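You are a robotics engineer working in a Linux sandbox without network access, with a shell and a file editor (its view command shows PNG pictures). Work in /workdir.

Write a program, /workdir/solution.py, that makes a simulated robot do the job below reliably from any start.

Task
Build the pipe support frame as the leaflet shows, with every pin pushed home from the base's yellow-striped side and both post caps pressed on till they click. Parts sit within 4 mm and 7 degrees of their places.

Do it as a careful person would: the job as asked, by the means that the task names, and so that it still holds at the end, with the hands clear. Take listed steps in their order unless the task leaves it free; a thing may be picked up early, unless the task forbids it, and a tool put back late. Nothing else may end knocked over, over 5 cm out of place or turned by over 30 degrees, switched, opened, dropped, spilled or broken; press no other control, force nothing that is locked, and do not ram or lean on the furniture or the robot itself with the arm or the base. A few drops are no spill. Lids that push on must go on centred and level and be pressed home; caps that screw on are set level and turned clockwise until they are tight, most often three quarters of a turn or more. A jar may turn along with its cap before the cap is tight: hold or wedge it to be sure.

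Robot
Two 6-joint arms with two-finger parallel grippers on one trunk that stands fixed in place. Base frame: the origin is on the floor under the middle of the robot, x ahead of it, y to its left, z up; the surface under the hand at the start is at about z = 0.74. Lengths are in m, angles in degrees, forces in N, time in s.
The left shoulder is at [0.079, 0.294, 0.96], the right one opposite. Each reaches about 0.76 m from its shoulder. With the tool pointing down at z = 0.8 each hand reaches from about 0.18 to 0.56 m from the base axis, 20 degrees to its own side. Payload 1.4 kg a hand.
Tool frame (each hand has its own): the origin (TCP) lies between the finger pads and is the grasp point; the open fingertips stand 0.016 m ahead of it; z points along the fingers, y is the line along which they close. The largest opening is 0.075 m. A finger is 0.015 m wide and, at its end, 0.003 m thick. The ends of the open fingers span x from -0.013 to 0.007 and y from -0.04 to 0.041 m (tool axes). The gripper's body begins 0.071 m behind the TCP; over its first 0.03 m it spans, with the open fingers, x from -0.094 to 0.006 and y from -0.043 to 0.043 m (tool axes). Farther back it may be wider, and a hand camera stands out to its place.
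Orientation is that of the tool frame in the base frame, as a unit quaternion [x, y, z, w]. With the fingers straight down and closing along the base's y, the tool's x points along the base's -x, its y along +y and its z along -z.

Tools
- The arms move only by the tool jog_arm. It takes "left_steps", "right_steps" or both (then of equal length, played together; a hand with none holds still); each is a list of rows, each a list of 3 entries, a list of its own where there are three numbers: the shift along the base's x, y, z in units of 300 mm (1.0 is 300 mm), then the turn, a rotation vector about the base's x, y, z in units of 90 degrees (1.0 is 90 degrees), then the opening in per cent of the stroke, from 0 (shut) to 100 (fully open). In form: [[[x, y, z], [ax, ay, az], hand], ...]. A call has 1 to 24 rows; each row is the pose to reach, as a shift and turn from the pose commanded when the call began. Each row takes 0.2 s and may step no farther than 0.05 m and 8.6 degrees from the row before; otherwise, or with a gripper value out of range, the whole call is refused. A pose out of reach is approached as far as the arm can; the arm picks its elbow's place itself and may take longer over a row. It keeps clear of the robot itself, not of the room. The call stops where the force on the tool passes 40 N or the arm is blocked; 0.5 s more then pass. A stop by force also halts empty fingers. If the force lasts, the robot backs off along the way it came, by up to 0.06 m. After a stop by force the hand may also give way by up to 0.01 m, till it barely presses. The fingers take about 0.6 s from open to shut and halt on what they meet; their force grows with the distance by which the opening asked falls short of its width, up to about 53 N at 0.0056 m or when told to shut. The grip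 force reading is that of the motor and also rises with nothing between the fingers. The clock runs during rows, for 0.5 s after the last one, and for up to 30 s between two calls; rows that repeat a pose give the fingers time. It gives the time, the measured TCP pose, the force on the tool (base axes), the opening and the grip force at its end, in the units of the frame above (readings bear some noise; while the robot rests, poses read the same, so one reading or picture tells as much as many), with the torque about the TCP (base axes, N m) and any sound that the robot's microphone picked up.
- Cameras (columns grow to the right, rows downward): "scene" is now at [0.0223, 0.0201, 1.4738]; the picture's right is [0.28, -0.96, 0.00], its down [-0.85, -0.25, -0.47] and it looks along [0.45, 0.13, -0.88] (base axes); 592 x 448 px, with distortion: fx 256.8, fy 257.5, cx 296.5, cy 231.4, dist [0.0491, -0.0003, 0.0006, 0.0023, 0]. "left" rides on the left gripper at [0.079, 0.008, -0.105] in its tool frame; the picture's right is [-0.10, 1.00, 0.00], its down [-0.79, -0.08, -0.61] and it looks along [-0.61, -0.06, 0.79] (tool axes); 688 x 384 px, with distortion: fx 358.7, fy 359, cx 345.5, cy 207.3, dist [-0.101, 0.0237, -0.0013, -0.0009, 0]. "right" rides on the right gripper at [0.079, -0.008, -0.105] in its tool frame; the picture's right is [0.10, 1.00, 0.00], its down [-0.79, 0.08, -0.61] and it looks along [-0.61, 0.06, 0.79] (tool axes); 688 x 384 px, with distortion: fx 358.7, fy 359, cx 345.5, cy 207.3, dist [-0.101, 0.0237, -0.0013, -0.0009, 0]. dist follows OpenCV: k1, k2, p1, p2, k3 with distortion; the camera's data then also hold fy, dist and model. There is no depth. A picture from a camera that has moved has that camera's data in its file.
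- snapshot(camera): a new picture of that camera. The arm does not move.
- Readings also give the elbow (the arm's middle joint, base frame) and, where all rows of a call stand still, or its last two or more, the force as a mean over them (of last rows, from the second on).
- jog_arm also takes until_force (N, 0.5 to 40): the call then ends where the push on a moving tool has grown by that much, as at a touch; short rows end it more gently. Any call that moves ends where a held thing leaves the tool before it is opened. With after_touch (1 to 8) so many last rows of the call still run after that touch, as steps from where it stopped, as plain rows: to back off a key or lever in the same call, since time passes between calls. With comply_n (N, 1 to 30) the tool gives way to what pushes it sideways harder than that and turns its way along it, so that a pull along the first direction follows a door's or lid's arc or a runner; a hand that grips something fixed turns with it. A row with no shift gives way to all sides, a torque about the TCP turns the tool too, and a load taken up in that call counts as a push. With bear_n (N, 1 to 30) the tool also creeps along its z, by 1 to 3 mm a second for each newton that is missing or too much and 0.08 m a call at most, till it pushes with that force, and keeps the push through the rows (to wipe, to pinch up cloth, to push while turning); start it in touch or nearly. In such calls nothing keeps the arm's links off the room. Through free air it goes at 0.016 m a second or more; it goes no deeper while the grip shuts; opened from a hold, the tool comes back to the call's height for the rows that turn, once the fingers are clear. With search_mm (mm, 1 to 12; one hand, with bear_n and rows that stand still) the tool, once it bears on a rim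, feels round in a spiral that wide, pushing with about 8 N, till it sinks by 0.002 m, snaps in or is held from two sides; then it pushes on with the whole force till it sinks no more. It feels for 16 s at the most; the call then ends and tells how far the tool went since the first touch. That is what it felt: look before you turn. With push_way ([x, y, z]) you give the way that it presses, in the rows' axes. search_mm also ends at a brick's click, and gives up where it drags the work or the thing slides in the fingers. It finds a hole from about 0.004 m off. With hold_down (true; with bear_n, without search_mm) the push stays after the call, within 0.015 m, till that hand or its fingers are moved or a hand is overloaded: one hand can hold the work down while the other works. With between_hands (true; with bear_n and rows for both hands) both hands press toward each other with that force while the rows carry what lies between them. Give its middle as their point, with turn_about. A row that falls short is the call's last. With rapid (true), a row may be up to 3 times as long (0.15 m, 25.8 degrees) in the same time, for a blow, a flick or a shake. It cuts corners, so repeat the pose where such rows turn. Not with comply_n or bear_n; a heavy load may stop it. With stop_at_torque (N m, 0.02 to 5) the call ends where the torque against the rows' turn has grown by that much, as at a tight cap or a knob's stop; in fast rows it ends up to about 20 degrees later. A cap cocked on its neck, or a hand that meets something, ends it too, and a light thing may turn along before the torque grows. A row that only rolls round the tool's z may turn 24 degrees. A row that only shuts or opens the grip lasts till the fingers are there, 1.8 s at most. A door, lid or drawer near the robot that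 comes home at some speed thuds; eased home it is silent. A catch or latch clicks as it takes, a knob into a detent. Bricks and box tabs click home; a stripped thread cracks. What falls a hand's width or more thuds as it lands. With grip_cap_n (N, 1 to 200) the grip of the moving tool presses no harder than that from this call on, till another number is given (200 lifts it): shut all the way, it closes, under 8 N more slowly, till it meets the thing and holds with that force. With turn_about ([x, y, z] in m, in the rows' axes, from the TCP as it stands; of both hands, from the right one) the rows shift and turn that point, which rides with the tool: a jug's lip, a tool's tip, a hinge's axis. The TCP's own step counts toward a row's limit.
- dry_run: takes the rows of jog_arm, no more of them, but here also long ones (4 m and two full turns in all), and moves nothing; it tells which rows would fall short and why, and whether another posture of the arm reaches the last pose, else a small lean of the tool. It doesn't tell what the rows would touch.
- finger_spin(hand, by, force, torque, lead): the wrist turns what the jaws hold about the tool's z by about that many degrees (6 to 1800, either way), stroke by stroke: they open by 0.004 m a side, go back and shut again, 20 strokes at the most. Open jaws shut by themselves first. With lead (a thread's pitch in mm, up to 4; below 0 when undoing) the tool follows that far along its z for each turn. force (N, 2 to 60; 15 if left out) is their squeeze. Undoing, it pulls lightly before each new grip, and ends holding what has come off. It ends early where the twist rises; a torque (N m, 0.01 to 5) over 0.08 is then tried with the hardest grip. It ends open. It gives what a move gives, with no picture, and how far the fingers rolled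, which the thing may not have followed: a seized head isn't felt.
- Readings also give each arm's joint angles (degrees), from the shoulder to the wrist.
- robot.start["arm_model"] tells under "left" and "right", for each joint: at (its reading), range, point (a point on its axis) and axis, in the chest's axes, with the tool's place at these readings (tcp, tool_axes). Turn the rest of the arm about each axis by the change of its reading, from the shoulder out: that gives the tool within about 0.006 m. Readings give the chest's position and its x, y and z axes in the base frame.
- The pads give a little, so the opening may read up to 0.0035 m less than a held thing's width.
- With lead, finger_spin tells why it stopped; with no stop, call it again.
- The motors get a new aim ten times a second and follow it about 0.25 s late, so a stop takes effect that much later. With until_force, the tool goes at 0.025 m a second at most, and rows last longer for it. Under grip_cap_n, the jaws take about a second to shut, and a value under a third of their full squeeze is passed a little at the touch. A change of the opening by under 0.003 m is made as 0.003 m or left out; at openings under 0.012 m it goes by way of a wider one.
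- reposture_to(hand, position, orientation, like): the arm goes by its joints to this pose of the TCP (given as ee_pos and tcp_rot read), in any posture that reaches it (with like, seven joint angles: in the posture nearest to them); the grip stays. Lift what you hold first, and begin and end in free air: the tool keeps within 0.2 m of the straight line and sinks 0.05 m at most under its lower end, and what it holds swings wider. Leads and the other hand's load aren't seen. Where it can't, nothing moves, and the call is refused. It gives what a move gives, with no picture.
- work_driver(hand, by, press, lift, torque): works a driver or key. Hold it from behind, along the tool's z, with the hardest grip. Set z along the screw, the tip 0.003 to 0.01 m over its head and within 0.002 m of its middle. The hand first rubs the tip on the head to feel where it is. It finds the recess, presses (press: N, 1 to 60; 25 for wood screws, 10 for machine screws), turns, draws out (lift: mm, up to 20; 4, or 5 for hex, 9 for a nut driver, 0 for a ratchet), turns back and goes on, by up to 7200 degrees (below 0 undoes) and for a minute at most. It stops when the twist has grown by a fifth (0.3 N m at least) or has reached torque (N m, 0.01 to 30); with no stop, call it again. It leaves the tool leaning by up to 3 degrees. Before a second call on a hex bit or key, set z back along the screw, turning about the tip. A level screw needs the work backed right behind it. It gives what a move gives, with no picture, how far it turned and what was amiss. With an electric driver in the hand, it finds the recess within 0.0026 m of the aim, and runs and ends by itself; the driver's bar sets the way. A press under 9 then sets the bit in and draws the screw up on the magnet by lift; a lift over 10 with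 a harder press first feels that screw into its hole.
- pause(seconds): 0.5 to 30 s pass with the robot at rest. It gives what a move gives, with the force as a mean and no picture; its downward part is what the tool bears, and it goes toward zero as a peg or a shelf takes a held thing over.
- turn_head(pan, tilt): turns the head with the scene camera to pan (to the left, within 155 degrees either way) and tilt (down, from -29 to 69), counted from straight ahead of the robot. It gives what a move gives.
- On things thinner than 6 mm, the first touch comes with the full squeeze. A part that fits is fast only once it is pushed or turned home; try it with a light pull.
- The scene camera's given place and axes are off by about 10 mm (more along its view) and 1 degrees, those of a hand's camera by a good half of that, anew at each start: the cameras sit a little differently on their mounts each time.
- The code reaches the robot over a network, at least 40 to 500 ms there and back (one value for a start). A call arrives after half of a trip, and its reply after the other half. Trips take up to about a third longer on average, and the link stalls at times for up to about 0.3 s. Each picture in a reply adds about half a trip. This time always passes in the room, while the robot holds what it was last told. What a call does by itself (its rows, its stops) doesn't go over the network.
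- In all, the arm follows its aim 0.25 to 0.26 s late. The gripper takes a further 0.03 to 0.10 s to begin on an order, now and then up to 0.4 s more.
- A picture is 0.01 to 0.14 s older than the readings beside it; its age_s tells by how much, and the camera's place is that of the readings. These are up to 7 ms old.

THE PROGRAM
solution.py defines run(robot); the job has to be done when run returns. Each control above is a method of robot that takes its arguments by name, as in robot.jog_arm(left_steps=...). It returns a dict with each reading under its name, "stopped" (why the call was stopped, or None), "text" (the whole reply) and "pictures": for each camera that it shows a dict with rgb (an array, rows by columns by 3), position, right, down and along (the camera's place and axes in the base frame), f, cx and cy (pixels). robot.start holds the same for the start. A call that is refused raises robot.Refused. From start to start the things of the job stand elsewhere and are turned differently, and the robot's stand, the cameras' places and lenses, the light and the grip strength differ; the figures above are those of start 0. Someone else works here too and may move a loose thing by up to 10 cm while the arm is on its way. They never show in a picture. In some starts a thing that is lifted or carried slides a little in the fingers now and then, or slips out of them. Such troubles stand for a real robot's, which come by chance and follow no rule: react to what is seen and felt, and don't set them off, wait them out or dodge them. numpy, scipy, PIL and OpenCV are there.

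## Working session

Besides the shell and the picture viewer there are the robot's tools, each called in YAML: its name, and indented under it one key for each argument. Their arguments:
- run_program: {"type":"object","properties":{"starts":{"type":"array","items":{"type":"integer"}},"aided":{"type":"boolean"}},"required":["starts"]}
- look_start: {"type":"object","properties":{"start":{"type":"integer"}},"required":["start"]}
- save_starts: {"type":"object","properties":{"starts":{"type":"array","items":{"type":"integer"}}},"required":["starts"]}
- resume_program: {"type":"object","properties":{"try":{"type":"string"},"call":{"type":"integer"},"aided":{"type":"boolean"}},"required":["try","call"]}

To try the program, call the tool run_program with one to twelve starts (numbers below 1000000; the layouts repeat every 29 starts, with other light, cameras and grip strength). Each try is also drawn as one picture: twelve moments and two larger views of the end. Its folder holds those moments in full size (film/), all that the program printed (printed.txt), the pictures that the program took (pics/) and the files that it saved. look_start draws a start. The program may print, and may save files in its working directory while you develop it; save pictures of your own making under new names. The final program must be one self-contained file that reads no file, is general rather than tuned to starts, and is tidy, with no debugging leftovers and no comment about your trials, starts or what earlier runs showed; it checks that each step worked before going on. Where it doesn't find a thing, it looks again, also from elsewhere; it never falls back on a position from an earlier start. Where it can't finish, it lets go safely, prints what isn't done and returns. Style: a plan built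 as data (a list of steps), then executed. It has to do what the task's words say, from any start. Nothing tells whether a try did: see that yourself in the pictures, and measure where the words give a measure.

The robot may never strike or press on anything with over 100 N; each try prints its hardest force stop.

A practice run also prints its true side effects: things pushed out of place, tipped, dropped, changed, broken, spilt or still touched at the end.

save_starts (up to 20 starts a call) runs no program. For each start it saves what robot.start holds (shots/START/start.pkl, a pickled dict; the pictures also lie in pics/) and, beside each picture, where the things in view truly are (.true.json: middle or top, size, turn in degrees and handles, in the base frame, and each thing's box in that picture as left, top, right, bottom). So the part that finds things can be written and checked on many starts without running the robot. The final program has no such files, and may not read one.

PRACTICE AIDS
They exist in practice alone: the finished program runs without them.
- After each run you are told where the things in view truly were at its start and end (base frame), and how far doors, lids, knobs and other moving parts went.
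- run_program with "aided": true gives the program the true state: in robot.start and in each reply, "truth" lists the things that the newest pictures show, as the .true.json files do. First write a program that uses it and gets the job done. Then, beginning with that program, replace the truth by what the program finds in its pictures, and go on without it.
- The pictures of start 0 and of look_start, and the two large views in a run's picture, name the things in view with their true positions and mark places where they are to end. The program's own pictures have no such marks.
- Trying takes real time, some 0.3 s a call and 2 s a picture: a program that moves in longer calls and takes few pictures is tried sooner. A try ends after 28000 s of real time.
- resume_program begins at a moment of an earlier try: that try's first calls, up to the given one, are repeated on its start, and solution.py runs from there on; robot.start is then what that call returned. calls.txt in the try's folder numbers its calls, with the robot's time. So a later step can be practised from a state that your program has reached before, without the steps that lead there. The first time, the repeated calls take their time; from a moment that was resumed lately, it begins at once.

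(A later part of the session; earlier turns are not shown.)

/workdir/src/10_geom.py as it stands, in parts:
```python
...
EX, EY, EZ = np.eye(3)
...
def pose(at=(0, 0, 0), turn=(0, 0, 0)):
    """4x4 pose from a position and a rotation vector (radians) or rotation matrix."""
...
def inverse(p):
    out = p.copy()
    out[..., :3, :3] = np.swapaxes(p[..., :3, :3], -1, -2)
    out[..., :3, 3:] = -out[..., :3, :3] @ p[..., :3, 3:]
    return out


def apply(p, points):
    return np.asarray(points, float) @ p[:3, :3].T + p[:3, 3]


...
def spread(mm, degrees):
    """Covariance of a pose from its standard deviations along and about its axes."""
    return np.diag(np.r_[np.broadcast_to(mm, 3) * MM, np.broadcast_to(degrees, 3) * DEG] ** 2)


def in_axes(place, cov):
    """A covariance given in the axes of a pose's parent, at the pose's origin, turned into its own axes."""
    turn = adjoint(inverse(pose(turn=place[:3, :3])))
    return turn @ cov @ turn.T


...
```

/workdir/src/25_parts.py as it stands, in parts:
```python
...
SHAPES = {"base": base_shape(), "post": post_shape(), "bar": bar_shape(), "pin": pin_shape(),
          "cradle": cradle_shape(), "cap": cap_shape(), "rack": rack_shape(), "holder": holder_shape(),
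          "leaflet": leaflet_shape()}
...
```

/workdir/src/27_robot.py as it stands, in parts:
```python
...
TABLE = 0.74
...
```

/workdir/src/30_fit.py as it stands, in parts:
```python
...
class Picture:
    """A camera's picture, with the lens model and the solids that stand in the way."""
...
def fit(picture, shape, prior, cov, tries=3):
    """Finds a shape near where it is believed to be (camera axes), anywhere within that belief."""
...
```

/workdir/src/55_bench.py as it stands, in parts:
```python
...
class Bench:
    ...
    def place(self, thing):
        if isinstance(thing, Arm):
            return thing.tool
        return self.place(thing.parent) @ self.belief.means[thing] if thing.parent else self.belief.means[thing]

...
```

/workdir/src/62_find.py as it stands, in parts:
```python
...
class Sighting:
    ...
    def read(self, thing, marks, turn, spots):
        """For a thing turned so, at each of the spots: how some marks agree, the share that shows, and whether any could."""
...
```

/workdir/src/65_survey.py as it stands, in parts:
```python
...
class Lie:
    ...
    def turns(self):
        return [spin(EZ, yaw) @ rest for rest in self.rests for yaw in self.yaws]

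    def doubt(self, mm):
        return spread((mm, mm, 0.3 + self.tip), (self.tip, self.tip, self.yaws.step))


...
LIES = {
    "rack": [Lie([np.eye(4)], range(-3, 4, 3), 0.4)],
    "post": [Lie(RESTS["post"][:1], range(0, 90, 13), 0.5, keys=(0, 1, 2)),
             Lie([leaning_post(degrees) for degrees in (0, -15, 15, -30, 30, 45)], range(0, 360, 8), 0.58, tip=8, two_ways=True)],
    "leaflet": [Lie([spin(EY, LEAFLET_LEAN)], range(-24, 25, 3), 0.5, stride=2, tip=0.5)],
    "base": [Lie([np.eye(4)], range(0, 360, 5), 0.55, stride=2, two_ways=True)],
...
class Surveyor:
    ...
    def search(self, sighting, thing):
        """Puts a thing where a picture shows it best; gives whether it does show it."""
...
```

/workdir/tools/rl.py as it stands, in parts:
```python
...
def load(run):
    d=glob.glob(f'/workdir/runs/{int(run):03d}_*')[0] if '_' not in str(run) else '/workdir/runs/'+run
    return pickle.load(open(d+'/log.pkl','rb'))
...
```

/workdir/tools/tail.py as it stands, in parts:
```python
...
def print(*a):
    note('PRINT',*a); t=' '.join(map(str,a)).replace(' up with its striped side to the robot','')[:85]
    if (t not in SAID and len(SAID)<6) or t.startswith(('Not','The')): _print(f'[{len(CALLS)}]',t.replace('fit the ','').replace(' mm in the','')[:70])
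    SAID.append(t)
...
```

```bash
cd /workdir; cat tools/rp.py tools/svlog.py; sed -n 120,135p src/25_parts.py; cat src/20_shape.py; grep -h -A8 '"post cap"' shots/*/pics/*scene.true.json 2>/dev/null | head -20; ls shots | head -3; ls shots/1000 shots/1000/*
```

```text
# replays the survey on the logged pictures of runs: rp.py RUN,RUN [-v kinds]; appraisals go to /tmp/app_RUN.pkl
import sys,glob,pickle,time,os
for _f in sorted(glob.glob('/workdir/src/[0-8]*.py'))+['/workdir/tools/tail.py','/workdir/tools/svlog.py']: exec(compile(open(_f).read(),_f,'exec'))
class Fake:
    def turn_head(s,**k): pass
    def snapshot(s,camera): CALLS.append(('snapshot',{},s.r)); return s.r
def startpics(run):
    import json
    return {c:dict(json.load(open(f'/workdir/runs/{run}/pics/000_{c}.json')),rgb=cv2.imread(f'/workdir/runs/{run}/pics/000_{c}.png')[...,::-1]) for c in('scene','left','right')}
def replay(run,verbose=(),limit=30):
    L=pickle.load(open(f'/workdir/runs/{run}/log.pkl','rb'))['calls']; CALLS.clear(); NOTES.clear(); BENCH.clear(); FITS.clear()
    shots=[]; last=None
    for n,k,r in L:
        if 'left_ee_pos' in r:
            last=r
            if min(r['left_width'],r['right_width'])<.05: break
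        if n=='snapshot': shots.append((k['camera'],last,r))
    scenes=[s for s in shots[:4] if s[0]=='scene']; hands=[s for s in shots if s[0]!='scene'][:limit]
    F=Fake(); F.start,F.r=scenes[int(os.environ.get('SC',0))][1:]; F.start=dict(F.start,pictures=startpics(run)); bench=Bench(F); sv=Surveyor(bench); APP=[]
    for a in bench.arms: a.parking=a.tool
    inner=Surveyor.appraise
    def ap(s,thing,lie,place):
        r=inner(sv,s,thing,lie,place); f=LASTFIT[0]; _rate_=_rate(s,thing,s.camera@f.place)
        APP.append(dict(run=run,pic=len(CALLS),kind=thing.kind,hand=bool(s.picture.arm),lie=([i for i,l in enumerate(LIES[thing.kind]) if l is lie]+[-1])[0],place=s.camera@f.place,dist=np.linalg.norm(f.place[:3,3]),sup=f.support,n=f.points,sur=f.surprise,col=_rate_[0],share=_rate_[1],ok=bool(r),lead=s.lead(thing,s.camera@f.place) if lie.two_ways else 0))
        return r
    sv.appraise=ap; t0=time.time()
    try: sv.first_look()
    except Setback as e: _print(run,e)
    first=[(t.kind,t.credit) for t in bench.things]
    _print(run,"edges",[round(float(-e[2]*np.sign(e[np.abs(e[:2]).argmax()])),2) for e in bench.table_edges[:4][np.argsort(np.arctan2(*bench.table_edges[:4,:2].T).round()%6)]],end=" "); report(bench)
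    if not limit: return
    for i,(cam,rd,r) in enumerate(hands):
        arm=bench.arms[cam=='right']; F.r=r
        for a in bench.arms: a.take_in(rd)
        p=bench.snap(arm)
        if i<12:
            HP=[p] if i%6==0 else HP+[p]
            if i%6==5: bench.measure_hand(arm,HP)
            target=bench.of_kind('base')[0] if i%6 not in(2,4) else max(bench.of_kind('rack'),key=lambda t:arm.side*bench.place(t)[1,3])
            if bench.measure(p,target):
                for t in bench.things:
                    if t is not target and t.kind in LANDMARKS: bench.measure(p,t)
        if i>=12 or i%6>=4:
            for t in bench.things:
                if i>=12 and t.credit>0 and t.kind!='leaflet': bench.measure(p,t)
            sv.scan(sv.sight(p),[k for k in ORDER if k!='leaflet'])
    _print(f'   end {time.time()-t0:.0f}s',end=' '); report(bench)
    T=[t for _,_,r in shots for t in r.get('truth',[]) if t['name'] in KIND]
    for a in APP:
        if a['kind'] in MID: a['d']=min(np.linalg.norm(t['centre']-apply(a['place'],EZ*MID[a['kind']])) for t in T if KIND[t['name']]==a['kind'])
    pickle.dump(APP,open(f'/tmp/app_{run}.pkl','wb')); open(f'/tmp/notes_{run}.txt','w').write('\n'.join(NOTES))
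    for l in NOTES:
        if ('search' in l or 'review' in l) and any(' '+k+' ' in l for k in verbose): _print(l[:200])
if __name__=='__main__':
    for run in sys.argv[1].split(','): replay(run,sys.argv[2:],int(os.environ.get('LIM',30)))
# dev: trace of the survey; report against the truth when aided
_rate=Sighting.rate; RATED=[0,0]
def rate(self,thing,place):
    r=_rate(self,thing,place); RATED[:]=r; return r
Sighting.rate=rate
_fit=fit; LASTFIT=[None]
def fit(*a,**k):
    LASTFIT[0]=_fit(*a,**k); return LASTFIT[0]
_appraise=Surveyor.appraise; TRIED=[]
def appraise(self,s,thing,lie,place):
    r=_appraise(self,s,thing,lie,place); f=LASTFIT[0]
    TRIED.append((f.worth+.5*RATED[0]+.3*RATED[1],f'{xyz(place)} y{heading(place):.0f} t{np.degrees(np.arccos(place[2,2].clip(-1,1))):.0f} n{f.points} sup {f.support:.2f} sur {f.surprise:.0f} col {RATED[0]:.2f} sh {RATED[1]:.2f} {"ok" if r else "no"}'))
    return r
Surveyor.appraise=appraise
_search=Surveyor.search
def search(self,s,thing):
    TRIED.clear(); old=thing in self.bench.things; r=_search(self,s,thing)
    if r or old or TRIED: note('  search',s.picture.call+1,thing.kind,'old' if old else 'new','FOUND c%d'%thing.credit if r else 'none',' | '.join(t for _,t in sorted(TRIED,reverse=True)[:2]))
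    return r
Surveyor.search=search
_review=Surveyor.review
def review(self,s,thing):
    c=thing.credit; P=self.bench.place(thing); _review(self,s,thing)
    if thing.credit<c: note('  review',thing.kind,xyz(P),c,'->',thing.credit,np.round(_rate(s,thing,P),2))
Surveyor.review=review
traced(Surveyor,'peer_at',lambda s,sh,p:f'{[k for k,v in SHAPES.items() if v is sh][0]} {xyz(p)}')
def report(bench):
    T=[]
    for n,k,r in CALLS[::-1]:
        for t in r.get('truth',[]):
            if t['name'] in KIND and not any(u['name']==t['name'] and np.linalg.norm(np.subtract(u['centre'],t['centre']))<.015 for u in T): T.append(t)
    if not T: return
    out=[]; used=set(); mid=lambda th:apply(bench.place(th),EZ*MID[th.kind])
    off=np.median([min((t['centre']-mid(th) for t in T if KIND[t['name']]==th.kind),key=np.linalg.norm,default=np.zeros(3)) for th in bench.things if th.kind in MID],axis=0)
    for th in bench.things:
        if th.kind in MID:
            P=bench.place(th); c=mid(th)+off; d,i=min([(np.linalg.norm(t['centre']-c),i) for i,t in enumerate(T) if KIND[t['name']]==th.kind],default=(9,0))
            if d>.03: out.append(f'FALSE {th.kind} {c.round(2).tolist()}'); continue
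            used.add(i); per={'base':360,'post':90,'bar':180,'cradle':180,'cap':90,'pin':360}[th.kind]
            dy=wrap(heading(P)-90*(th.kind=='pin')-T[i]['yaw'],per); tilt=np.degrees(np.arccos(P[2,0 if th.kind=='pin' else 2].clip(-1,1)))
            if d>.006 or abs(dy)>4 or abs(tilt-T[i]['tilt'])>4: out.append(f'{th.kind} d{d/MM:.0f} y{dy:.0f} t{tilt:.0f}/{T[i]["tilt"]}')
    out+=[f'MISS {KIND[t["name"]]} {np.round(t["centre"],2).tolist()}' for i,t in enumerate(T) if i not in used]
    out+=[f'{k}:{len(bench.of_kind(k))}' for k in COUNTS if len(bench.of_kind(k))!=COUNTS[k]]+([f'unsure {u}'] if 0<len(u:=[t.kind for t in bench.things if t.credit<1])<6 else [])
    R=[bench.place(t)[:2,3] for t in bench.of_kind('rack')]
    out+=[f'FALSE holder {xyz(bench.place(h))}' for h in bench.of_kind('holder') if min(np.linalg.norm(np.abs(bench.place(h)[:2,3]-r)-[.13,.066]) for r in R)>.006]
    _print('survey',(off/MM).round(0),sum(n=='snapshot' for n,_,_ in CALLS),'pics','; '.join(out)); note('survey',out)
    return s


def cap_shape():
    """Origin under the plug."""
    s = Shape(2, square(0, 18, CAP_PLUG, CAP_HEIGHT), square(0, 12.5, 0, CAP_PLUG))
    s.solids += [box(*square(0, 17.6, CAP_PLUG + 0.4, CAP_HEIGHT - 0.4)), box(*square(0, 12, 0.5, CAP_PLUG))]
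    s.frame((0, 0), 18, CAP_HEIGHT, 1, radius=1.5)
    s.frame((0, 0), 18, CAP_PLUG, -1, radius=1.5, cue=DARKER)
    s.uprights((0, 0), 18, CAP_PLUG, CAP_HEIGHT, 1.5, DARKER)
    s.frame((0, 0), 12.5, 0, -1, radius=2, cue=DARKER)
    s.uprights((0, 0), 12.5, 1, CAP_PLUG, 0, DARKER)
    return s


def rack_shape(seats=()):

# ---------------------------------------------------------------- shapes

ANY, DARKER, REDDER, BLUER, YELLOWER = range(5)
CUES = np.array([[0, 0, 0], [-.58, -.58, -.58], [1.2, -1.2, 0], [-1.0, 0, 1.0], [.6, .6, -1.2]])


class Solid:
    """A convex body that hides what lies behind it."""

    def __init__(self, corners):
        self.corners = np.asarray(corners, float)
        self.planes = np.unique(ConvexHull(self.corners).equations.round(7), axis=0)

    def entry(self, eye, points, margin):
        """The share of their way at which sight lines from eye to the points enter the body grown by margin, or inf."""
        normals, offsets = self.planes[:, :3], self.planes[:, 3] - margin
        start = normals @ eye + offsets
        slope = (points - eye) @ normals.T
        slope[np.abs(slope) < 1e-12] = 1e-12
        t = -start / slope
        enter = np.where(slope < 0, t, 0).max(axis=1)
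        leave = np.where(slope > 0, t, 1).min(axis=1)
        return np.where(enter < np.minimum(leave, 1), enter, np.inf)

    def hides(self, eye, points, margin):
        return np.isfinite(self.entry(eye, points, margin))


def box(x, y, z):
    """Solid between the given pairs of limits, in mm."""
    return Solid(np.array(list(itertools.product(x, y, z))) * MM)


def beads(a, b, pitch):
    """Points from a to b, both included, no farther apart than pitch."""
    return np.linspace(a, b, 1 + int(np.ceil(np.linalg.norm(np.subtract(b, a)) / pitch)))


def box_edges(limits, pitch):
    corners = np.array(list(itertools.product(*limits)), float)
    pairs = [(a, b) for a, b in itertools.combinations(corners, 2) if np.count_nonzero(a - b) == 1]
    return np.unique(np.vstack([beads(a, b, pitch) for a, b in pairs]), axis=0)


class Shape:
    """A thing's bulk (boxes to keep clear of), its solids, and points along its edges. The builders take mm.

    Every edge point has a tangent, the normals of the two faces that meet there, a rounding
    radius, a colour cue that holds towards the inside, and a name for the edge it lies on.
    """

    SHARP, DECAL, BARREL = range(3)

    def __init__(self, pitch, *bulk):
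        self.pitch = pitch
        self.bulk = np.array(bulk, float).reshape(-1, 3, 2) * MM
        self.skin = np.vstack([np.zeros((0, 3))] + [box_edges(limits, 14 * MM) for limits in self.bulk])
        self.solids = []
        self.rows = np.zeros((0, 16))
        self.edge_count = 0

    def _add(self, points, tangents, first, second, radius, cue, kind):
        n = len(points)
        columns = [np.asarray(points) * MM] + [np.broadcast_to(v, (n, 3)) for v in (tangents, first, second)]
        extra = np.broadcast_to([radius * MM, cue, kind, self.edge_count], (n, 4))
        self.rows = np.vstack([self.rows, np.hstack(columns + [extra])])
        self.edge_count += 1

    def line(self, a, b, first, second, radius=0.0, cue=ANY, kind=SHARP):
        a, b = np.array(a, float), np.array(b, float)
        n = max(2, int(round(np.linalg.norm(b - a) / self.pitch)))
        t = (np.arange(n) + 1.0) / (n + 1)
        self._add(a + t[:, None] * (b - a), unit(b - a), unit(first), unit(second), radius, cue, kind)

    def circle(self, centre, axis, radius, cue=ANY, kind=DECAL, slopes=(0, 90)):
        """A painted circle or a hole's rim (DECAL), or the edge between two cones (SHARP) of these slopes."""
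        u = unit(np.cross(axis, EZ if abs(axis[2]) < 0.9 else EX))
        n = max(12, int(2 * np.pi * radius / self.pitch * 1.5))
        angles = (np.arange(n)[:, None] + 0.5) * 2 * np.pi / n
        out = np.cos(angles) * u + np.sin(angles) * np.cross(axis, u)
        faces = [np.cos(slope * DEG) * axis + np.sin(slope * DEG) * out for slope in slopes]
        self._add(np.array(centre) + radius * out, np.cross(axis, out), *faces, 0, cue, kind)

    def barrel(self, a, b, radius, cue=ANY):
        """Both outlines of a cylinder."""
        for side in (-1, 1):
            self.line(a, b, side * EX, side * EX, radius, cue, self.BARREL)

    def frame(self, centre, half, z, up, outward=1, radius=0.0, cue=ANY, kind=SHARP):
        """A level rectangle where upright walls meet a face that looks up (1) or down (-1)."""
        centre, half = np.array([*centre, z], float), np.array([*np.broadcast_to(half, 2), 0])
        for way, along in ((EX, EY), (-EX, EY), (EY, EX), (-EY, EX)):
            middle = centre + way * half
            faces = (up * EZ, outward * way) if kind == self.SHARP else (outward * way, up * EZ)
            self.line(middle - along * half, middle + along * half, *faces, radius, cue, kind)

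    def uprights(self, centre, half, low, high, radius=0.0, cue=ANY):
        for sx, sy in itertools.product((-1, 1), repeat=2):
            x, y = np.array(centre) + np.array([sx, sy]) * half
            self.line((x, y, low), (x, y, high), sx * EX, sy * EY, radius, cue)

    def tube(self, centre, outer, inner, low, high):
        x, y = centre
        for s in (-1, 1):
            self.solids += [box((x + s * inner, x + s * outer), (y - outer, y + outer), (low, high)),
                            box((x - outer, x + outer), (y + s * inner, y + s * outer), (low, high))]

    def include(self, other, offset):
        self.solids += [Solid(solid.corners + offset) for solid in other.solids]
        self.rows = np.vstack([self.rows, other.rows + np.r_[offset, np.zeros(12), self.edge_count]])
        self.edge_count += other.edge_count

    def seen_from(self, eye):
        """The edge points that show from eye: places, tangents, outward ways, cues, trusts, edge names."""
        at, tangent, first, second = (self.rows[:, i:i + 3].copy() for i in (0, 3, 6, 9))
        radius, cue, kind, edge = self.rows[:, 12:].T
        sight = unit(eye - at)
        facing_first, facing_second = (sight * first).sum(1), (sight * second).sum(1)
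        sharp, decal, barrel = (kind == k for k in (self.SHARP, self.DECAL, self.BARREL))
        outline = sharp & (facing_first * facing_second < 0)
        crease = sharp & (np.minimum(facing_first, facing_second) > 0.12)
        across = unit(np.cross(tangent, sight))
        side = np.where(barrel, first[:, 0], (across * np.where(decal[:, None], second, first + second)).sum(1))
        out = across * np.sign(side)[:, None]
        axis = at - np.where(sharp, radius, 0)[:, None] * (first + second)
        at = axis + radius[:, None] * np.where(crease[:, None], unit(first + second), out)
        keep = (outline | crease | barrel | (decal & (facing_first > 0.3))) & (np.abs((tangent * sight).sum(1)) < 0.985)
        for solid in self.solids:
            keep[keep] = ~solid.hides(eye, at[keep], -0.35 * MM - 0.3 * radius[keep].max(initial=0) * ~barrel.any())
        trust = np.where(crease, np.where(radius > 0, 0.25, 0.7), 1.0)
        cue = np.where(crease, ANY, cue).astype(int)
        return at[keep], tangent[keep], out[keep], cue[keep], trust[keep], edge[keep].astype(int)

{"time_s": 0.0, "things": [{"name": "frame base", "centre": [0.395, 0.111, 0.768], "size": [0.28, 0.11, 0.057], "yaw": -85.0, "tilt": 0, "foot_top_z": [0.74, 0.797], "box": [257, 215, 345, 261]}, {"name": "frame post", "centre": [0.61, 0.325, 0.835], "size": [0.03, 0.03, 0.19], "yaw": -10.0, "tilt": 0, "foot_top_z": [0.74, 0.93], "box": [250, 135, 256, 155]}, {"name": "frame pin", "centre": [0.338, 0.432, 0.763], "size": [0.018, 0.018, 0.084], "yaw": -90.0, "tilt": 90, "foot_top_z": [0.754, 0.772], "box": [195, 215, 210, 237]}, {"name": "frame pin", "centre": [0.338, 0.38, 0.763], "size": [0.018, 0.018, 0.084], "yaw": -90.0, "tilt": 90, "foot_top_z": [0.754, 0.772], "box": [210, 218, 224, 241]}, {"name":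 "frame pin", "centre": [0.338, 0.328, 0.763], "size": [0.018, 0.018, 0.084], "yaw": -90.0, "tilt": 90, "foot_top_z": [0.754, 0.772], "box": [225, 222, 239, 245]}, {"name": "frame crossbar", "centre": [0.22, 0.391, 0.755], "size": [0.24, 0.04, 0.03], "yaw": -92.0, "tilt": 0, "foot_top_z": [0.74, 0.77], "box": [186, 251, 239, 281]}, {"name": "pipe cradle", "centre": [0.5, 0.008, 0.755], "size": [0.044, 0.039, 0.03], "yaw": -98.0, "tilt": 0, "foot_top_z": [0.74, 0.77], "box": [332, 207, 348, 226]}, {"name": "frame post", "centre": [0.277, 0.049, 0.835], "size": [0.03, 0.03, 0.19], "yaw": -22.0, "tilt": 0, "foot_top_z": [0.74, 0.93], "box": [305, 243, 325, 282]}, {"name": "frame pin", "centre": [0.338, -0.168, 0.763], "size": [0.018, 0.018, 0.084], "yaw": -90.0, "tilt": 90, "foot_top_z": [0.754, 0.772]}, {"name": "frame pin", "centre": [0.338, -0.22, 0.763], "size": [0.018, 0.018, 0.084], "yaw": -90.0, "tilt": 90, "foot_top_z": [0.754, 0.772], "box": [404, 266, 412, 295]}, {"name": "frame pin", "centre": [0.338, -0.272, 0.763], "size": [0.018, 0.018, 0.084], "yaw": -90.0, "tilt": 90, "foot_top_z": [0.754, 0.772], "box": [423, 271, 431, 300]}, {"name": "frame crossbar", "centre": [0.192, -0.169, 0.755], "size": [0.24, 0.04, 0.03], "yaw": -87.0, "tilt": 0, "foot_top_z": [0.74, 0.77], "box": [338, 307, 434, 344]}, {"name": "pipe cradle", "centre": [0.494, -0.285, 0.755], "size": [0.044, 0.039, 0.03], "yaw": 135.0, "tilt": 0, "foot_top_z": [0.74, 0.77], "box": [421, 231, 445, 250]}, {"name": "post cap", "centre": [0.512, 0.415, 0.751], "size": [0.036, 0.036, 0.023], "yaw": 144.0, "tilt": 0, "foot_top_z": [0.74, 0.763], "box": [223, 180, 237, 193]}, {"name": "post cap", "centre": [0.291, -0.072, 0.751], "size": [0.036, 0.036, 0.023], "yaw": 92.0, "tilt": 0, "foot_top_z": [0.74,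 0.763], "box": [346, 273, 361, 289]}, {"name": "leaflet", "centre": [0.689, 0.051, 0.873], "size": [0.42, 0.193, 0.265], "yaw": -99.0, "tilt": 0, "foot_top_z": [0.74, 1.005], "box": [282, 79, 434, 203]}]}
< truncated lines 253-262 >
...": [0.74, 0.77], "box": [141, 286, 245, 307]}, {"name": "pipe cradle", "centre": [0.632, 0.259, 0.755], "size": [0.044, 0.039, 0.03], "yaw": -107.0, "tilt": 0, "foot_top_z": [0.74, 0.77]}, {"name": "frame post", "centre": [0.627, -0.357, 0.835], "size": [0.03, 0.03, 0.19], "yaw": -45.0, "tilt": 0, "foot_top_z": [0.74, 0.93], "box": [421, 143, 434, 164]}, {"name": "frame pin", "centre": [0.388, -0.318, 0.763], "size": [0.018, 0.018, 0.084], "yaw": -90.0, "tilt": 90, "foot_top_z": [0.754, 0.772], "box": [409, 235, 419, 259]}, {"name": "frame pin", "centre": [0.388, -0.37, 0.763], "size": [0.018, 0.018, 0.084], "yaw": -90.0, "tilt": 90, "foot_top_z": [0.754, 0.772], "box": [427, 230, 439, 259]}, {"name": "frame pin", "centre": [0.388, -0.422, 0.763], "size": [0.018, 0.018, 0.084], "yaw": -90.0, "tilt": 90, "foot_top_z": [0.754, 0.772], "box": [447, 230, 460, 259]}, {"name": "frame crossbar", "centre": [0.336, -0.137, 0.755], "size": [0.24, 0.04, 0.03], "yaw": 79.0, "tilt": 0, "foot_top_z": [0.74, 0.77], "box": [300, 245, 394, 280]}, {"name": "pipe cradle", "centre": [0.586, -0.422, 0.755], "size": [0.044, 0.039, 0.03], "yaw": -66.0, "tilt": 0, "foot_top_z": [0.74, 0.77], "box": [428, 176, 446, 196]}, {"name": "post cap", "centre": [0.545, 0.332, 0.751], "size": [0.036, 0.036, 0.023], "yaw": 132.0, "tilt": 0, "foot_top_z": [0.74, 0.763], "box": [174, 188, 192, 205]}, {"name": "post cap", "centre": [0.488, -0.394, 0.751], "size": [0.036, 0.036, 0.023], "yaw": -140.0, "tilt": 0, "foot_top_z": [0.74, 0.763], "box": [422, 205, 442, 222]}, {"name":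 "leaflet", "centre": [0.691, -0.095, 0.873], "size": [0.42, 0.193, 0.265], "yaw": -86.0, "tilt": 0, "foot_top_z": [0.74, 1.005], "box": [248, 70, 413, 189]}]}
--
{"time_s": 0.0, "things": [{"name": "frame base", "centre": [0.478, 0.084, 0.768], "size": [0.28, 0.11, 0.057], "yaw": -86.0, "tilt": 0, "foot_top_z": [0.74, 0.797], "box": [254, 202, 331, 231]}, {"name": "frame post", "centre": [0.379, 0.124, 0.835], "size": [0.03, 0.03, 0.19], "yaw": -180.0, "tilt": 0, "foot_top_z": [0.74, 0.93], "box": [266, 204, 283, 242]}, {"name": "frame pin", "centre": [0.338, 0.432, 0.763], "size": [0.018, 0.018, 0.084], "yaw": -90.0, "tilt": 90, "foot_top_z": [0.754, 0.772], "box": [181, 229, 192, 251]}, {"name": "frame pin", "centre": [0.338, 0.38, 0.763], "size": [0.018, 0.018, 0.084], "yaw": -90.0, "tilt": 90, "foot_top_z": [0.754, 0.772], "box": [196, 229, 207, 252]}, {"name": "frame pin", "centre": [0.338, 0.328, 0.763], "size": [0.018, 0.018, 0.084], "yaw": -90.0, "tilt": 90, "foot_top_z": [0.754, 0.772], "box": [212, 231, 221, 254]}, {"name": "frame crossbar", "centre": [0.214, 0.409, 0.755], "size": [0.24, 0.04, 0.03], "yaw": -91.0, "tilt": 0, "foot_top_z": [0.74, 0.77], "box": [143, 262, 222, 287]}, {"name": "pipe cradle", "centre": [0.492, 0.436, 0.755], "size": [0.044, 0.039, 0.03], "yaw": 40.0, "tilt": 0, "foot_top_z": [0.74, 0.77]}, {"name": "frame post", "centre": [0.589, -0.202, 0.835], "size": [0.03, 0.03, 0.19], "yaw": 46.0, "tilt": 0, "foot_top_z": [0.74, 0.93], "box": [365, 179, 382, 200]}, {"name": "frame pin", "centre": [0.338, -0.168, 0.763], "size": [0.018, 0.018, 0.084], "yaw": -90.0, "tilt": 90, "foot_top_z": [0.754, 0.772], "box": [360, 244, 367, 269]}, {"name": "frame pin", "centre": [0.338, -0.22, 0.763], "size": [0.018, 0.018, 0.084], "yaw": -90.0, "tilt":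 90, "foot_top_z": [0.754, 0.772], "box": [377, 246, 384, 271]}, {"name": "frame pin", "centre": [0.338, -0.272, 0.763], "size": [0.018, 0.018, 0.084], "yaw": -90.0, "tilt": 90, "foot_top_z": [0.754, 0.772], "box": [393, 247, 401, 272]}, {"name": "frame crossbar", "centre": [0.232, -0.179, 0.755], "size": [0.24, 0.04, 0.03], "yaw": -84.0, "tilt": 0, "foot_top_z": [0.74, 0.77], "box": [327, 281, 411, 298]}, {"name": "pipe cradle", "centre": [0.228, -0.344, 0.755], "size": [0.044, 0.039, 0.03], "yaw": 11.0, "tilt": 0, "foot_top_z": [0.74, 0.77], "box": [412, 288, 436, 307]}, {"name": "post cap", "centre": [0.535, 0.517, 0.751], "size": [0.036, 0.036, 0.023], "yaw": -169.0, "tilt": 0, "foot_top_z": [0.74, 0.763], "box": [178, 187, 191, 197]}, {"name": "post cap", "centre": [0.267, 0.004, 0.751], "size": [0.036, 0.036, 0.023], "yaw": -116.0, "tilt": 0, "foot_top_z": [0.74, 0.763], "box": [302, 264, 316, 279]}, {"name": "leaflet", "centre": [0.683, 0.129, 0.873], "size": [0.42, 0.193, 0.265], "yaw": -97.0, "tilt": 0, "foot_top_z": [0.74, 1.005], "box": [228, 96, 354, 198]}]}
--
{"time_s": 0.0, "things": [{"name": "frame base", "centre": [0.57, -0.013, 0.768], "size": [0.28, 0.11, 0.057], "yaw": -92.0, "tilt": 0, "foot_top_z": [0.74, 0.797], "box": [269, 188, 355, 222]}, {"name": "frame post", "centre": [0.701, 0.305, 0.835], "size": [0.03, 0.03, 0.19], "yaw": 107.0, "tilt": 0, "foot_top_z": [0.74, 0.93], "box": [206, 125, 230, 176]}, {"name": "frame pin", "centre": [0.438, 0.332, 0.763], "size": [0.018, 0.018, 0.084], "yaw": -90.0, "tilt": 90, "foot_top_z": [0.754, 0.772], "box": [194, 220, 204, 245]}, {"name": "frame pin", "centre": [0.438, 0.28, 0.763], "size": [0.018, 0.018, 0.084], "yaw": -90.0, "tilt": 90, "foot_top_z": [0.754, 0.772], "box": [211, 221, 221, 246]}, {"name":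 "frame pin", "centre": [0.438, 0.228, 0.763], "size": [0.018, 0.018, 0.084], "yaw": -90.0, "tilt": 90, "foot_top_z": [0.754, 0.772], "box": [228, 221, 237, 247]}, {"name": "frame crossbar", "centre": [0.327, 0.337, 0.755], "size": [0.24, 0.04, 0.03], "yaw": 86.0, "tilt": 0, "foot_top_z": [0.74, 0.77], "box": [145, 253, 233, 280]}, {"name": "pipe cradle", "centre": [0.415, 0.053, 0.755], "size": [0.044, 0.039, 0.03], "yaw": -148.0, "tilt": 0, "foot_top_z": [0.74, 0.77], "box": [281, 233, 299, 254]}, {"name": "frame post", "centre": [0.424, -0.146, 0.835], "size": [0.03, 0.03, 0.19], "yaw": 77.0, "tilt": 0, "foot_top_z": [0.74, 0.93], "box": [349, 205, 375, 251]}, {"name": "frame pin", "centre": [0.438, -0.268, 0.763], "size": [0.018, 0.018, 0.084], "yaw": -90.0, "tilt": 90, "foot_top_z": [0.754, 0.772], "box": [394, 228, 402, 254]}, {"name": "frame pin", "centre": [0.438, -0.32, 0.763], "size": [0.018, 0.018, 0.084], "yaw": -90.0, "tilt": 90, "foot_top_z": [0.754, 0.772], "box": [411, 229, 420, 255]}, {"name": "frame pin", "centre": [0.438, -0.372, 0.763], "size": [0.018, 0.018, 0.084], "yaw": -90.0, "tilt": 90, "foot_top_z": [0.754, 0.772], "box": [428, 230, 439, 256]}, {"name": "frame crossbar", "centre": [0.343, -0.27, 0.755], "size": [0.24, 0.04, 0.03], "yaw": -94.0, "tilt": 0, "foot_top_z": [0.74, 0.77], "box": [357, 258, 450, 284]}, {"name": "pipe cradle", "centre": [0.626, -0.346, 0.755], "size": [0.044, 0.039, 0.03], "yaw": -81.0, "tilt": 0, "foot_top_z": [0.74, 0.77], "box": [403, 185, 423, 202]}, {"name": "post cap", "centre": [0.43, 0.425, 0.751], "size": [0.036, 0.036, 0.023], "yaw": -108.0, "tilt": 0, "foot_top_z": [0.74, 0.763], "box": [161, 227, 178, 241]}, {"name": "post cap", "centre": [0.703, -0.345, 0.751], "size": [0.036, 0.036, 0.023], "yaw": -6.0, "tilt":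 0, "foot_top_z": [0.74, 0.763], "box": [403, 170, 415, 181]}, {"name": "lock bolt", "centre": [0.362, 0.544, 0.772], "size": [0.028, 0.028, 0.045], "yaw": -90.0, "tilt": 0, "foot_top_z": [0.75, 0.795], "box": [112, 246, 128, 255]}]}
--
{"time_s": 0.0, "things": [{"name": "frame base", "centre": [0.438, 0.024, 0.768], "size": [0.28, 0.11, 0.057], "yaw": -89.0, "tilt": 0, "foot_top_z": [0.74, 0.797], "box": [242, 210, 318, 244]}, {"name": "frame post", "centre": [0.533, 0.143, 0.835], "size": [0.03, 0.03, 0.19], "yaw": -18.0, "tilt": 0, "foot_top_z": [0.74, 0.93]}, {"name": "frame pin", "centre": [0.388, 0.382, 0.763], "size": [0.018, 0.018, 0.084], "yaw": -90.0, "tilt": 90, "foot_top_z": [0.754, 0.772], "box": [173, 235, 181, 258]}, {"name": "frame pin", "centre": [0.388, 0.33, 0.763], "size": [0.018, 0.018, 0.084], "yaw": -90.0, "tilt": 90, "foot_top_z": [0.754, 0.772], "box": [188, 234, 196, 256]}, {"name": "frame pin", "centre": [0.388, 0.278, 0.763], "size": [0.018, 0.018, 0.084], "yaw": -90.0, "tilt": 90, "foot_top_z": [0.754, 0.772], "box": [204, 232, 211, 255]}, {"name": "frame crossbar", "centre": [0.254, 0.23, 0.755], "size": [0.24, 0.04, 0.03], "yaw": -89.0, "tilt": 0, "foot_top_z": [0.74, 0.77], "box": [179, 269, 259, 292]}, {"name": "pipe cradle", "centre": [0.324, 0.111, 0.755], "size": [0.044, 0.039, 0.03], "yaw": 180.0, "tilt": 0, "foot_top_z": [0.74, 0.77], "box": [250, 249, 263, 265]}, {"name": "frame post", "centre": [0.324, -0.104, 0.835], "size": [0.03, 0.03, 0.19], "yaw": 124.0, "tilt": 0, "foot_top_z": [0.74, 0.93], "box": [313, 220, 331, 258]}, {"name": "frame pin", "centre": [0.388, -0.218, 0.763], "size": [0.018, 0.018, 0.084], "yaw": -90.0, "tilt": 90, "foot_top_z": [0.754, 0.772], "box": [346, 220, 354, 243]}, {"name": "frame pin", "centre": [0.388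, -0.27, 0.763], "size": [0.018, 0.018, 0.084], "yaw": -90.0, "tilt": 90, "foot_top_z": [0.754, 0.772], "box": [360, 219, 369, 241]}, {"name": "frame pin", "centre": [0.388, -0.322, 0.763], "size": [0.018, 0.018, 0.084], "yaw": -90.0, "tilt": 90, "foot_top_z": [0.754, 0.772], "box": [374, 218, 383, 240]}, {"name": "frame crossbar", "centre": [0.265, -0.267, 0.755], "size": [0.24, 0.04, 0.03], "yaw": -79.0, "tilt": 0, "foot_top_z": [0.74, 0.77], "box": [334, 246, 408, 281]}, {"name": "pipe cradle", "centre": [0.475, -0.351, 0.755], "size": [0.044, 0.039, 0.03], "yaw": 77.0, "tilt": 0, "foot_top_z": [0.74, 0.77], "box": [371, 202, 387, 216]}, {"name": "post cap", "centre": [0.358, 0.209, 0.751], "size": [0.036, 0.036, 0.023], "yaw": -127.0, "tilt": 0, "foot_top_z": [0.74, 0.763], "box": [221, 244, 236, 257]}, {"name": "post cap", "centre": [0.586, -0.343, 0.751], "size": [0.036, 0.036, 0.023], "yaw": 14.0, "tilt": 0, "foot_top_z": [0.74, 0.763], "box": [363, 180, 376, 191]}, {"name": "leaflet", "centre": [0.728, 0.141, 0.873], "size": [0.42, 0.193, 0.265], "yaw": -88.0, "tilt": 0, "foot_top_z": [0.74, 1.005], "box": [168, 95, 301, 194]}]}
--
{"time_s": 0.0, "things": [{"name": "frame base", "centre": [0.371, -0.034, 0.768], "size": [0.28, 0.11, 0.057], "yaw": -100.0, "tilt": 0, "foot_top_z": [0.74, 0.797], "box": [246, 221, 348, 265]}, {"name": "frame post", "centre": [0.508, 0.334, 0.835], "size": [0.03, 0.03, 0.19], "yaw": -128.0, "tilt": 0, "foot_top_z": [0.74, 0.93], "box": [158, 188, 182, 214]}, {"name": "frame pin", "centre": [0.338, 0.332, 0.763], "size": [0.018, 0.018, 0.084], "yaw": -90.0, "tilt": 90, "foot_top_z": [0.754, 0.772], "box": [159, 244, 168, 274]}, {"name": "frame pin", "centre": [0.338, 0.28, 0.763], "size": [0.018, 0.018, 0.084], "yaw": -90.0, "tilt":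 90, "foot_top_z": [0.754, 0.772], "box": [179, 243, 187, 273]}, {"name": "frame pin", "centre": [0.338, 0.228, 0.763], "size": [0.018, 0.018, 0.084], "yaw": -90.0, "tilt": 90, "foot_top_z": [0.754, 0.772], "box": [199, 242, 207, 271]}, {"name": "frame crossbar", "centre": [0.244, 0.217, 0.755], "size": [0.24, 0.04, 0.03], "yaw": -94.0, "tilt": 0, "foot_top_z": [0.74, 0.77], "box": [155, 281, 253, 300]}, {"name": "pipe cradle", "centre": [0.429, 0.167, 0.755], "size": [0.044, 0.039, 0.03], "yaw": -123.0, "tilt": 0, "foot_top_z": [0.74, 0.77]}, {"name": "frame post", "centre": [0.222, -0.142, 0.835], "size": [0.03, 0.03, 0.19], "yaw": 23.0, "tilt": 0, "foot_top_z": [0.74, 0.93], "box": [335, 257, 366, 299]}, {"name": "frame pin", "centre": [0.338, -0.268, 0.763], "size": [0.018, 0.018, 0.084], "yaw": -90.0, "tilt": 90, "foot_top_z": [0.754, 0.772], "box": [379, 231, 390, 261]}, {"name": "frame pin", "centre": [0.338, -0.32, 0.763], "size": [0.018, 0.018, 0.084], "yaw": -90.0, "tilt": 90, "foot_top_z": [0.754, 0.772], "box": [398, 231, 410, 260]}, {"name": "frame pin", "centre": [0.338, -0.372, 0.763], "size": [0.018, 0.018, 0.084], "yaw": -90.0, "tilt": 90, "foot_top_z": [0.754, 0.772], "box": [416, 230, 429, 258]}, {"name": "frame crossbar", "centre": [0.219, -0.315, 0.755], "size": [0.24, 0.04, 0.03], "yaw": -93.0, "tilt": 0, "foot_top_z": [0.74, 0.77], "box": [361, 278, 462, 298]}, {"name": "pipe cradle", "centre": [0.514, -0.151, 0.755], "size": [0.044, 0.039, 0.03], "yaw": -62.0, "tilt": 0, "foot_top_z": [0.74, 0.77], "box": [323, 189, 343, 206]}, {"name": "post cap", "centre": [0.492, 0.079, 0.751], "size": [0.036, 0.036, 0.023], "yaw": 9.0, "tilt": 0, "foot_top_z": [0.74, 0.763], "box": [260, 203, 263, 213]}, {"name": "post cap", "centre": [0.323, -0.455, 0.751], "size":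 [0.036, 0.036, 0.023], "yaw": 129.0, "tilt": 0, "foot_top_z": [0.74, 0.763], "box": [442, 239, 463, 257]}, {"name": "leaflet", "centre": [0.667, 0.004, 0.873], "size": [0.42, 0.193, 0.265], "yaw": -87.0, "tilt": 0, "foot_top_z": [0.74, 1.005], "box": [193, 74, 352, 188]}]}
--
0
1
10
shots/1000/start.pkl

shots/1000:
pics
start.pkl

shots/1000/pics:
000_left.json
000_left.png
000_left.true.json
000_right.json
000_right.png
000_right.true.json
000_scene.json
000_scene.png
000_scene.true.json
```

```bash
cd /workdir
cat > tools/t1.py <<'E'
exec(open('tools/rl.py').read())
import re
def best(P,cam,place,lie,shape):
    out=[]
    for turn in lie.turns():
        # same middle along the line of sight
        mid=apply(place,EZ*0.016); h=apply(turn,EZ*0.016)[2]+TABLE+(place[2,3]-TABLE)
        s=mid-cam[:3,3]; q=cam[:3,3]+s*(h-cam[2,3])/s[2]
        p=pose((q[0],q[1],place[2,3]))@turn
        sight=p[:3,3]-cam[:3,3]
        cov=lie.doubt(3)+block_diag(np.outer(sight,sight)/80**2,spread(0,(0.7,0.7,0))[3:,3:])
        out.append(fit(P,shape,inverse(cam)@p,in_axes(p,cov)))
    return max(out,key=lambda f:f.worth)
for d in sorted(glob.glob('runs/031_*')):
    run=d[5:]; L=load(run); C=L['calls']
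    for l in open(d+'/notes.txt'):
        m=re.search(r'search (\d+) cap \w+ FOUND c1 (\[.*?\]) y(\S+) t0',l)
        if m:
            c=int(m[1])-1; (name,pic),=C[c][2]['pictures'].items()
            if c not in L['eyes']: continue
            P=Picture(pic); cam=L['eyes'][c]; place=pose(eval(m[2]))
            a,b=(best(P,cam,place,lie,SHAPES['cap']) for lie in LIES['cap'][:2])
            s=place[:3,3]-cam[:3,3]
            print(run[4:],c,f'el {np.degrees(np.arcsin(-s[2]/np.linalg.norm(s))):.0f} d {np.linalg.norm(s):.2f} up {a.support:.2f} {a.surprise:.0f} n{a.points} down {b.support:.2f} {b.surprise:.0f} n{b.points} diff {a.worth-b.worth:.2f}')
E
tools/py tools/t1.py
```

```text
start320 54 el 37 d 0.34 up 0.82 1 n150 down 0.66 2 n176 diff 0.16
start320 59 el 46 d 0.43 up 0.88 2 n119 down 0.64 3 n136 diff 0.24
start321 49 el 66 d 0.34 up 0.91 1 n129 down 0.72 2 n189 diff 0.19
start321 61 el 24 d 0.30 up 0.81 1 n128 down 0.59 8 n170 diff 0.25
start321 981 el 51 d 0.34 up 0.86 5 n143 down 0.83 4 n177 diff 0.03
start321 1029 el 66 d 0.34 up 0.92 3 n129 down 0.71 2 n189 diff 0.21
start321 1046 el 66 d 0.34 up 0.92 2 n129 down 0.73 3 n189 diff 0.19
start321 1064 el 51 d 0.34 up 0.90 3 n143 down 0.83 3 n189 diff 0.07
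start322 54 el 52 d 0.28 up 0.85 1 n119 down 0.61 2 n135 diff 0.24
start322 74 el 29 d 0.42 up 0.83 1 n130 down 0.56 4 n156 diff 0.29
start323 68 el 38 d 0.45 up 0.81 5 n161 down 0.57 5 n166 diff 0.24
start323 75 el 70 d 0.37 up 0.95 1 n104 down 0.66 6 n160 diff 0.30
start325 42 el 27 d 0.46 up 0.74 4 n163 down 0.58 6 n168 diff 0.17
start325 55 el 29 d 0.41 up 0.70 2 n154 down 0.57 9 n175 diff 0.16
start326 40 el 57 d 0.33 up 0.77 3 n143 down 0.67 4 n189 diff 0.11
start326 52 el 34 d 0.48 up 0.86 1 n124 down 0.66 1 n135 diff 0.20
start329 46 el 50 d 0.44 up 0.90 2 n146 down 0.68 2 n177 diff 0.22
start329 54 el 42 d 0.46 up 0.81 2 n159 down 0.68 1 n177 diff 0.13
start330 40 el 37 d 0.33 up 0.73 2 n150 down 0.52 3 n175 diff 0.22
start330 49 el 35 d 0.47 up 0.81 5 n161 down 0.63 2 n166 diff 0.17
start331 47 el 21 d 0.34 up 0.76 4 n164 down 0.44 6 n166 diff 0.33
start331 55 el 36 d 0.34 up 0.80 2 n161 down 0.58 4 n165 diff 0.23
start333 45 el 51 d 0.28 up 0.76 1 n119 down 0.54 2 n136 diff 0.23
start333 59 el 46 d 0.39 up 0.85 2 n119 down 0.61 3 n135 diff 0.25
start334 44 el 50 d 0.44 up 0.94 2 n143 down 0.81 2 n189 diff 0.14
start334 59 el 36 d 0.34 up 0.83 1 n150 down 0.70 3 n176 diff 0.14
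start337 57 el 31 d 0.40 up 0.80 4 n125 down 0.57 9 n135 diff 0.25
start337 67 el 36 d 0.34 up 0.82 1 n150 down 0.69 3 n176 diff 0.14
start337 959 el 37 d 0.34 up 0.83 2 n144 down 0.61 3 n176 diff 0.23
start337 1183 el 22 d 0.35 up 0.81 1 n163 down 0.55 8 n168 diff 0.29
start337 1188 el 22 d 0.34 up 0.72 1 n165 down 0.53 8 n165 diff 0.21
start337 1193 el 22 d 0.34 up 0.81 4 n161 down 0.67 21 n175 diff 0.21
start337 1207 el 37 d 0.33 up 0.77 4 n161 down 0.59 4 n165 diff 0.17
```

```bash
cd /workdir; cat tools/dv tools/build.sh; ls tools/*.py | xargs grep -l "state_" ; sed -n '1028,1040p' runs/031_start321/calls.txt | cut -c1-150; tools/py - <<'E'
exec(open('tools/rl.py').read())
L=load('031_start321'); C=L['calls']
for i in range(970,978): print(i+1,C[i][0],C[i][2].get('time_s'))
E
```

```text
#!/bin/bash
cd /workdir; tools/build.sh tools/tail.py tools/svlog.py tools/svrep.py "$@"; tools/py -c "compile(open('solution.py').read(),'s','exec')"
#!/bin/bash
cat /workdir/src/[0-9]*.py "$@" > /workdir/solution.py
tools/rl.py
tools/tail.py
1028 1597.0 s snapshot
1029 1603.9 s jog_arm
1030 1604.2 s snapshot
1031 1609.8 s jog_arm
1032 1611.6 s jog_arm
1033 1613.7 s jog_arm
1034 1616.0 s jog_arm
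1035 1619.2 s jog_arm
1036 1622.3 s jog_arm
1037 1622.5 s snapshot
1038 1624.5 s jog_arm
1039 1626.4 s jog_arm
1040 1630.9 s jog_arm
971 snapshot None
972 jog_arm 1500.2
973 jog_arm 1502.3
974 jog_arm 1504.4
975 pause 1505.6
976 jog_arm 1507.2
977 jog_arm 1512.4
978 jog_arm 1514.0
```

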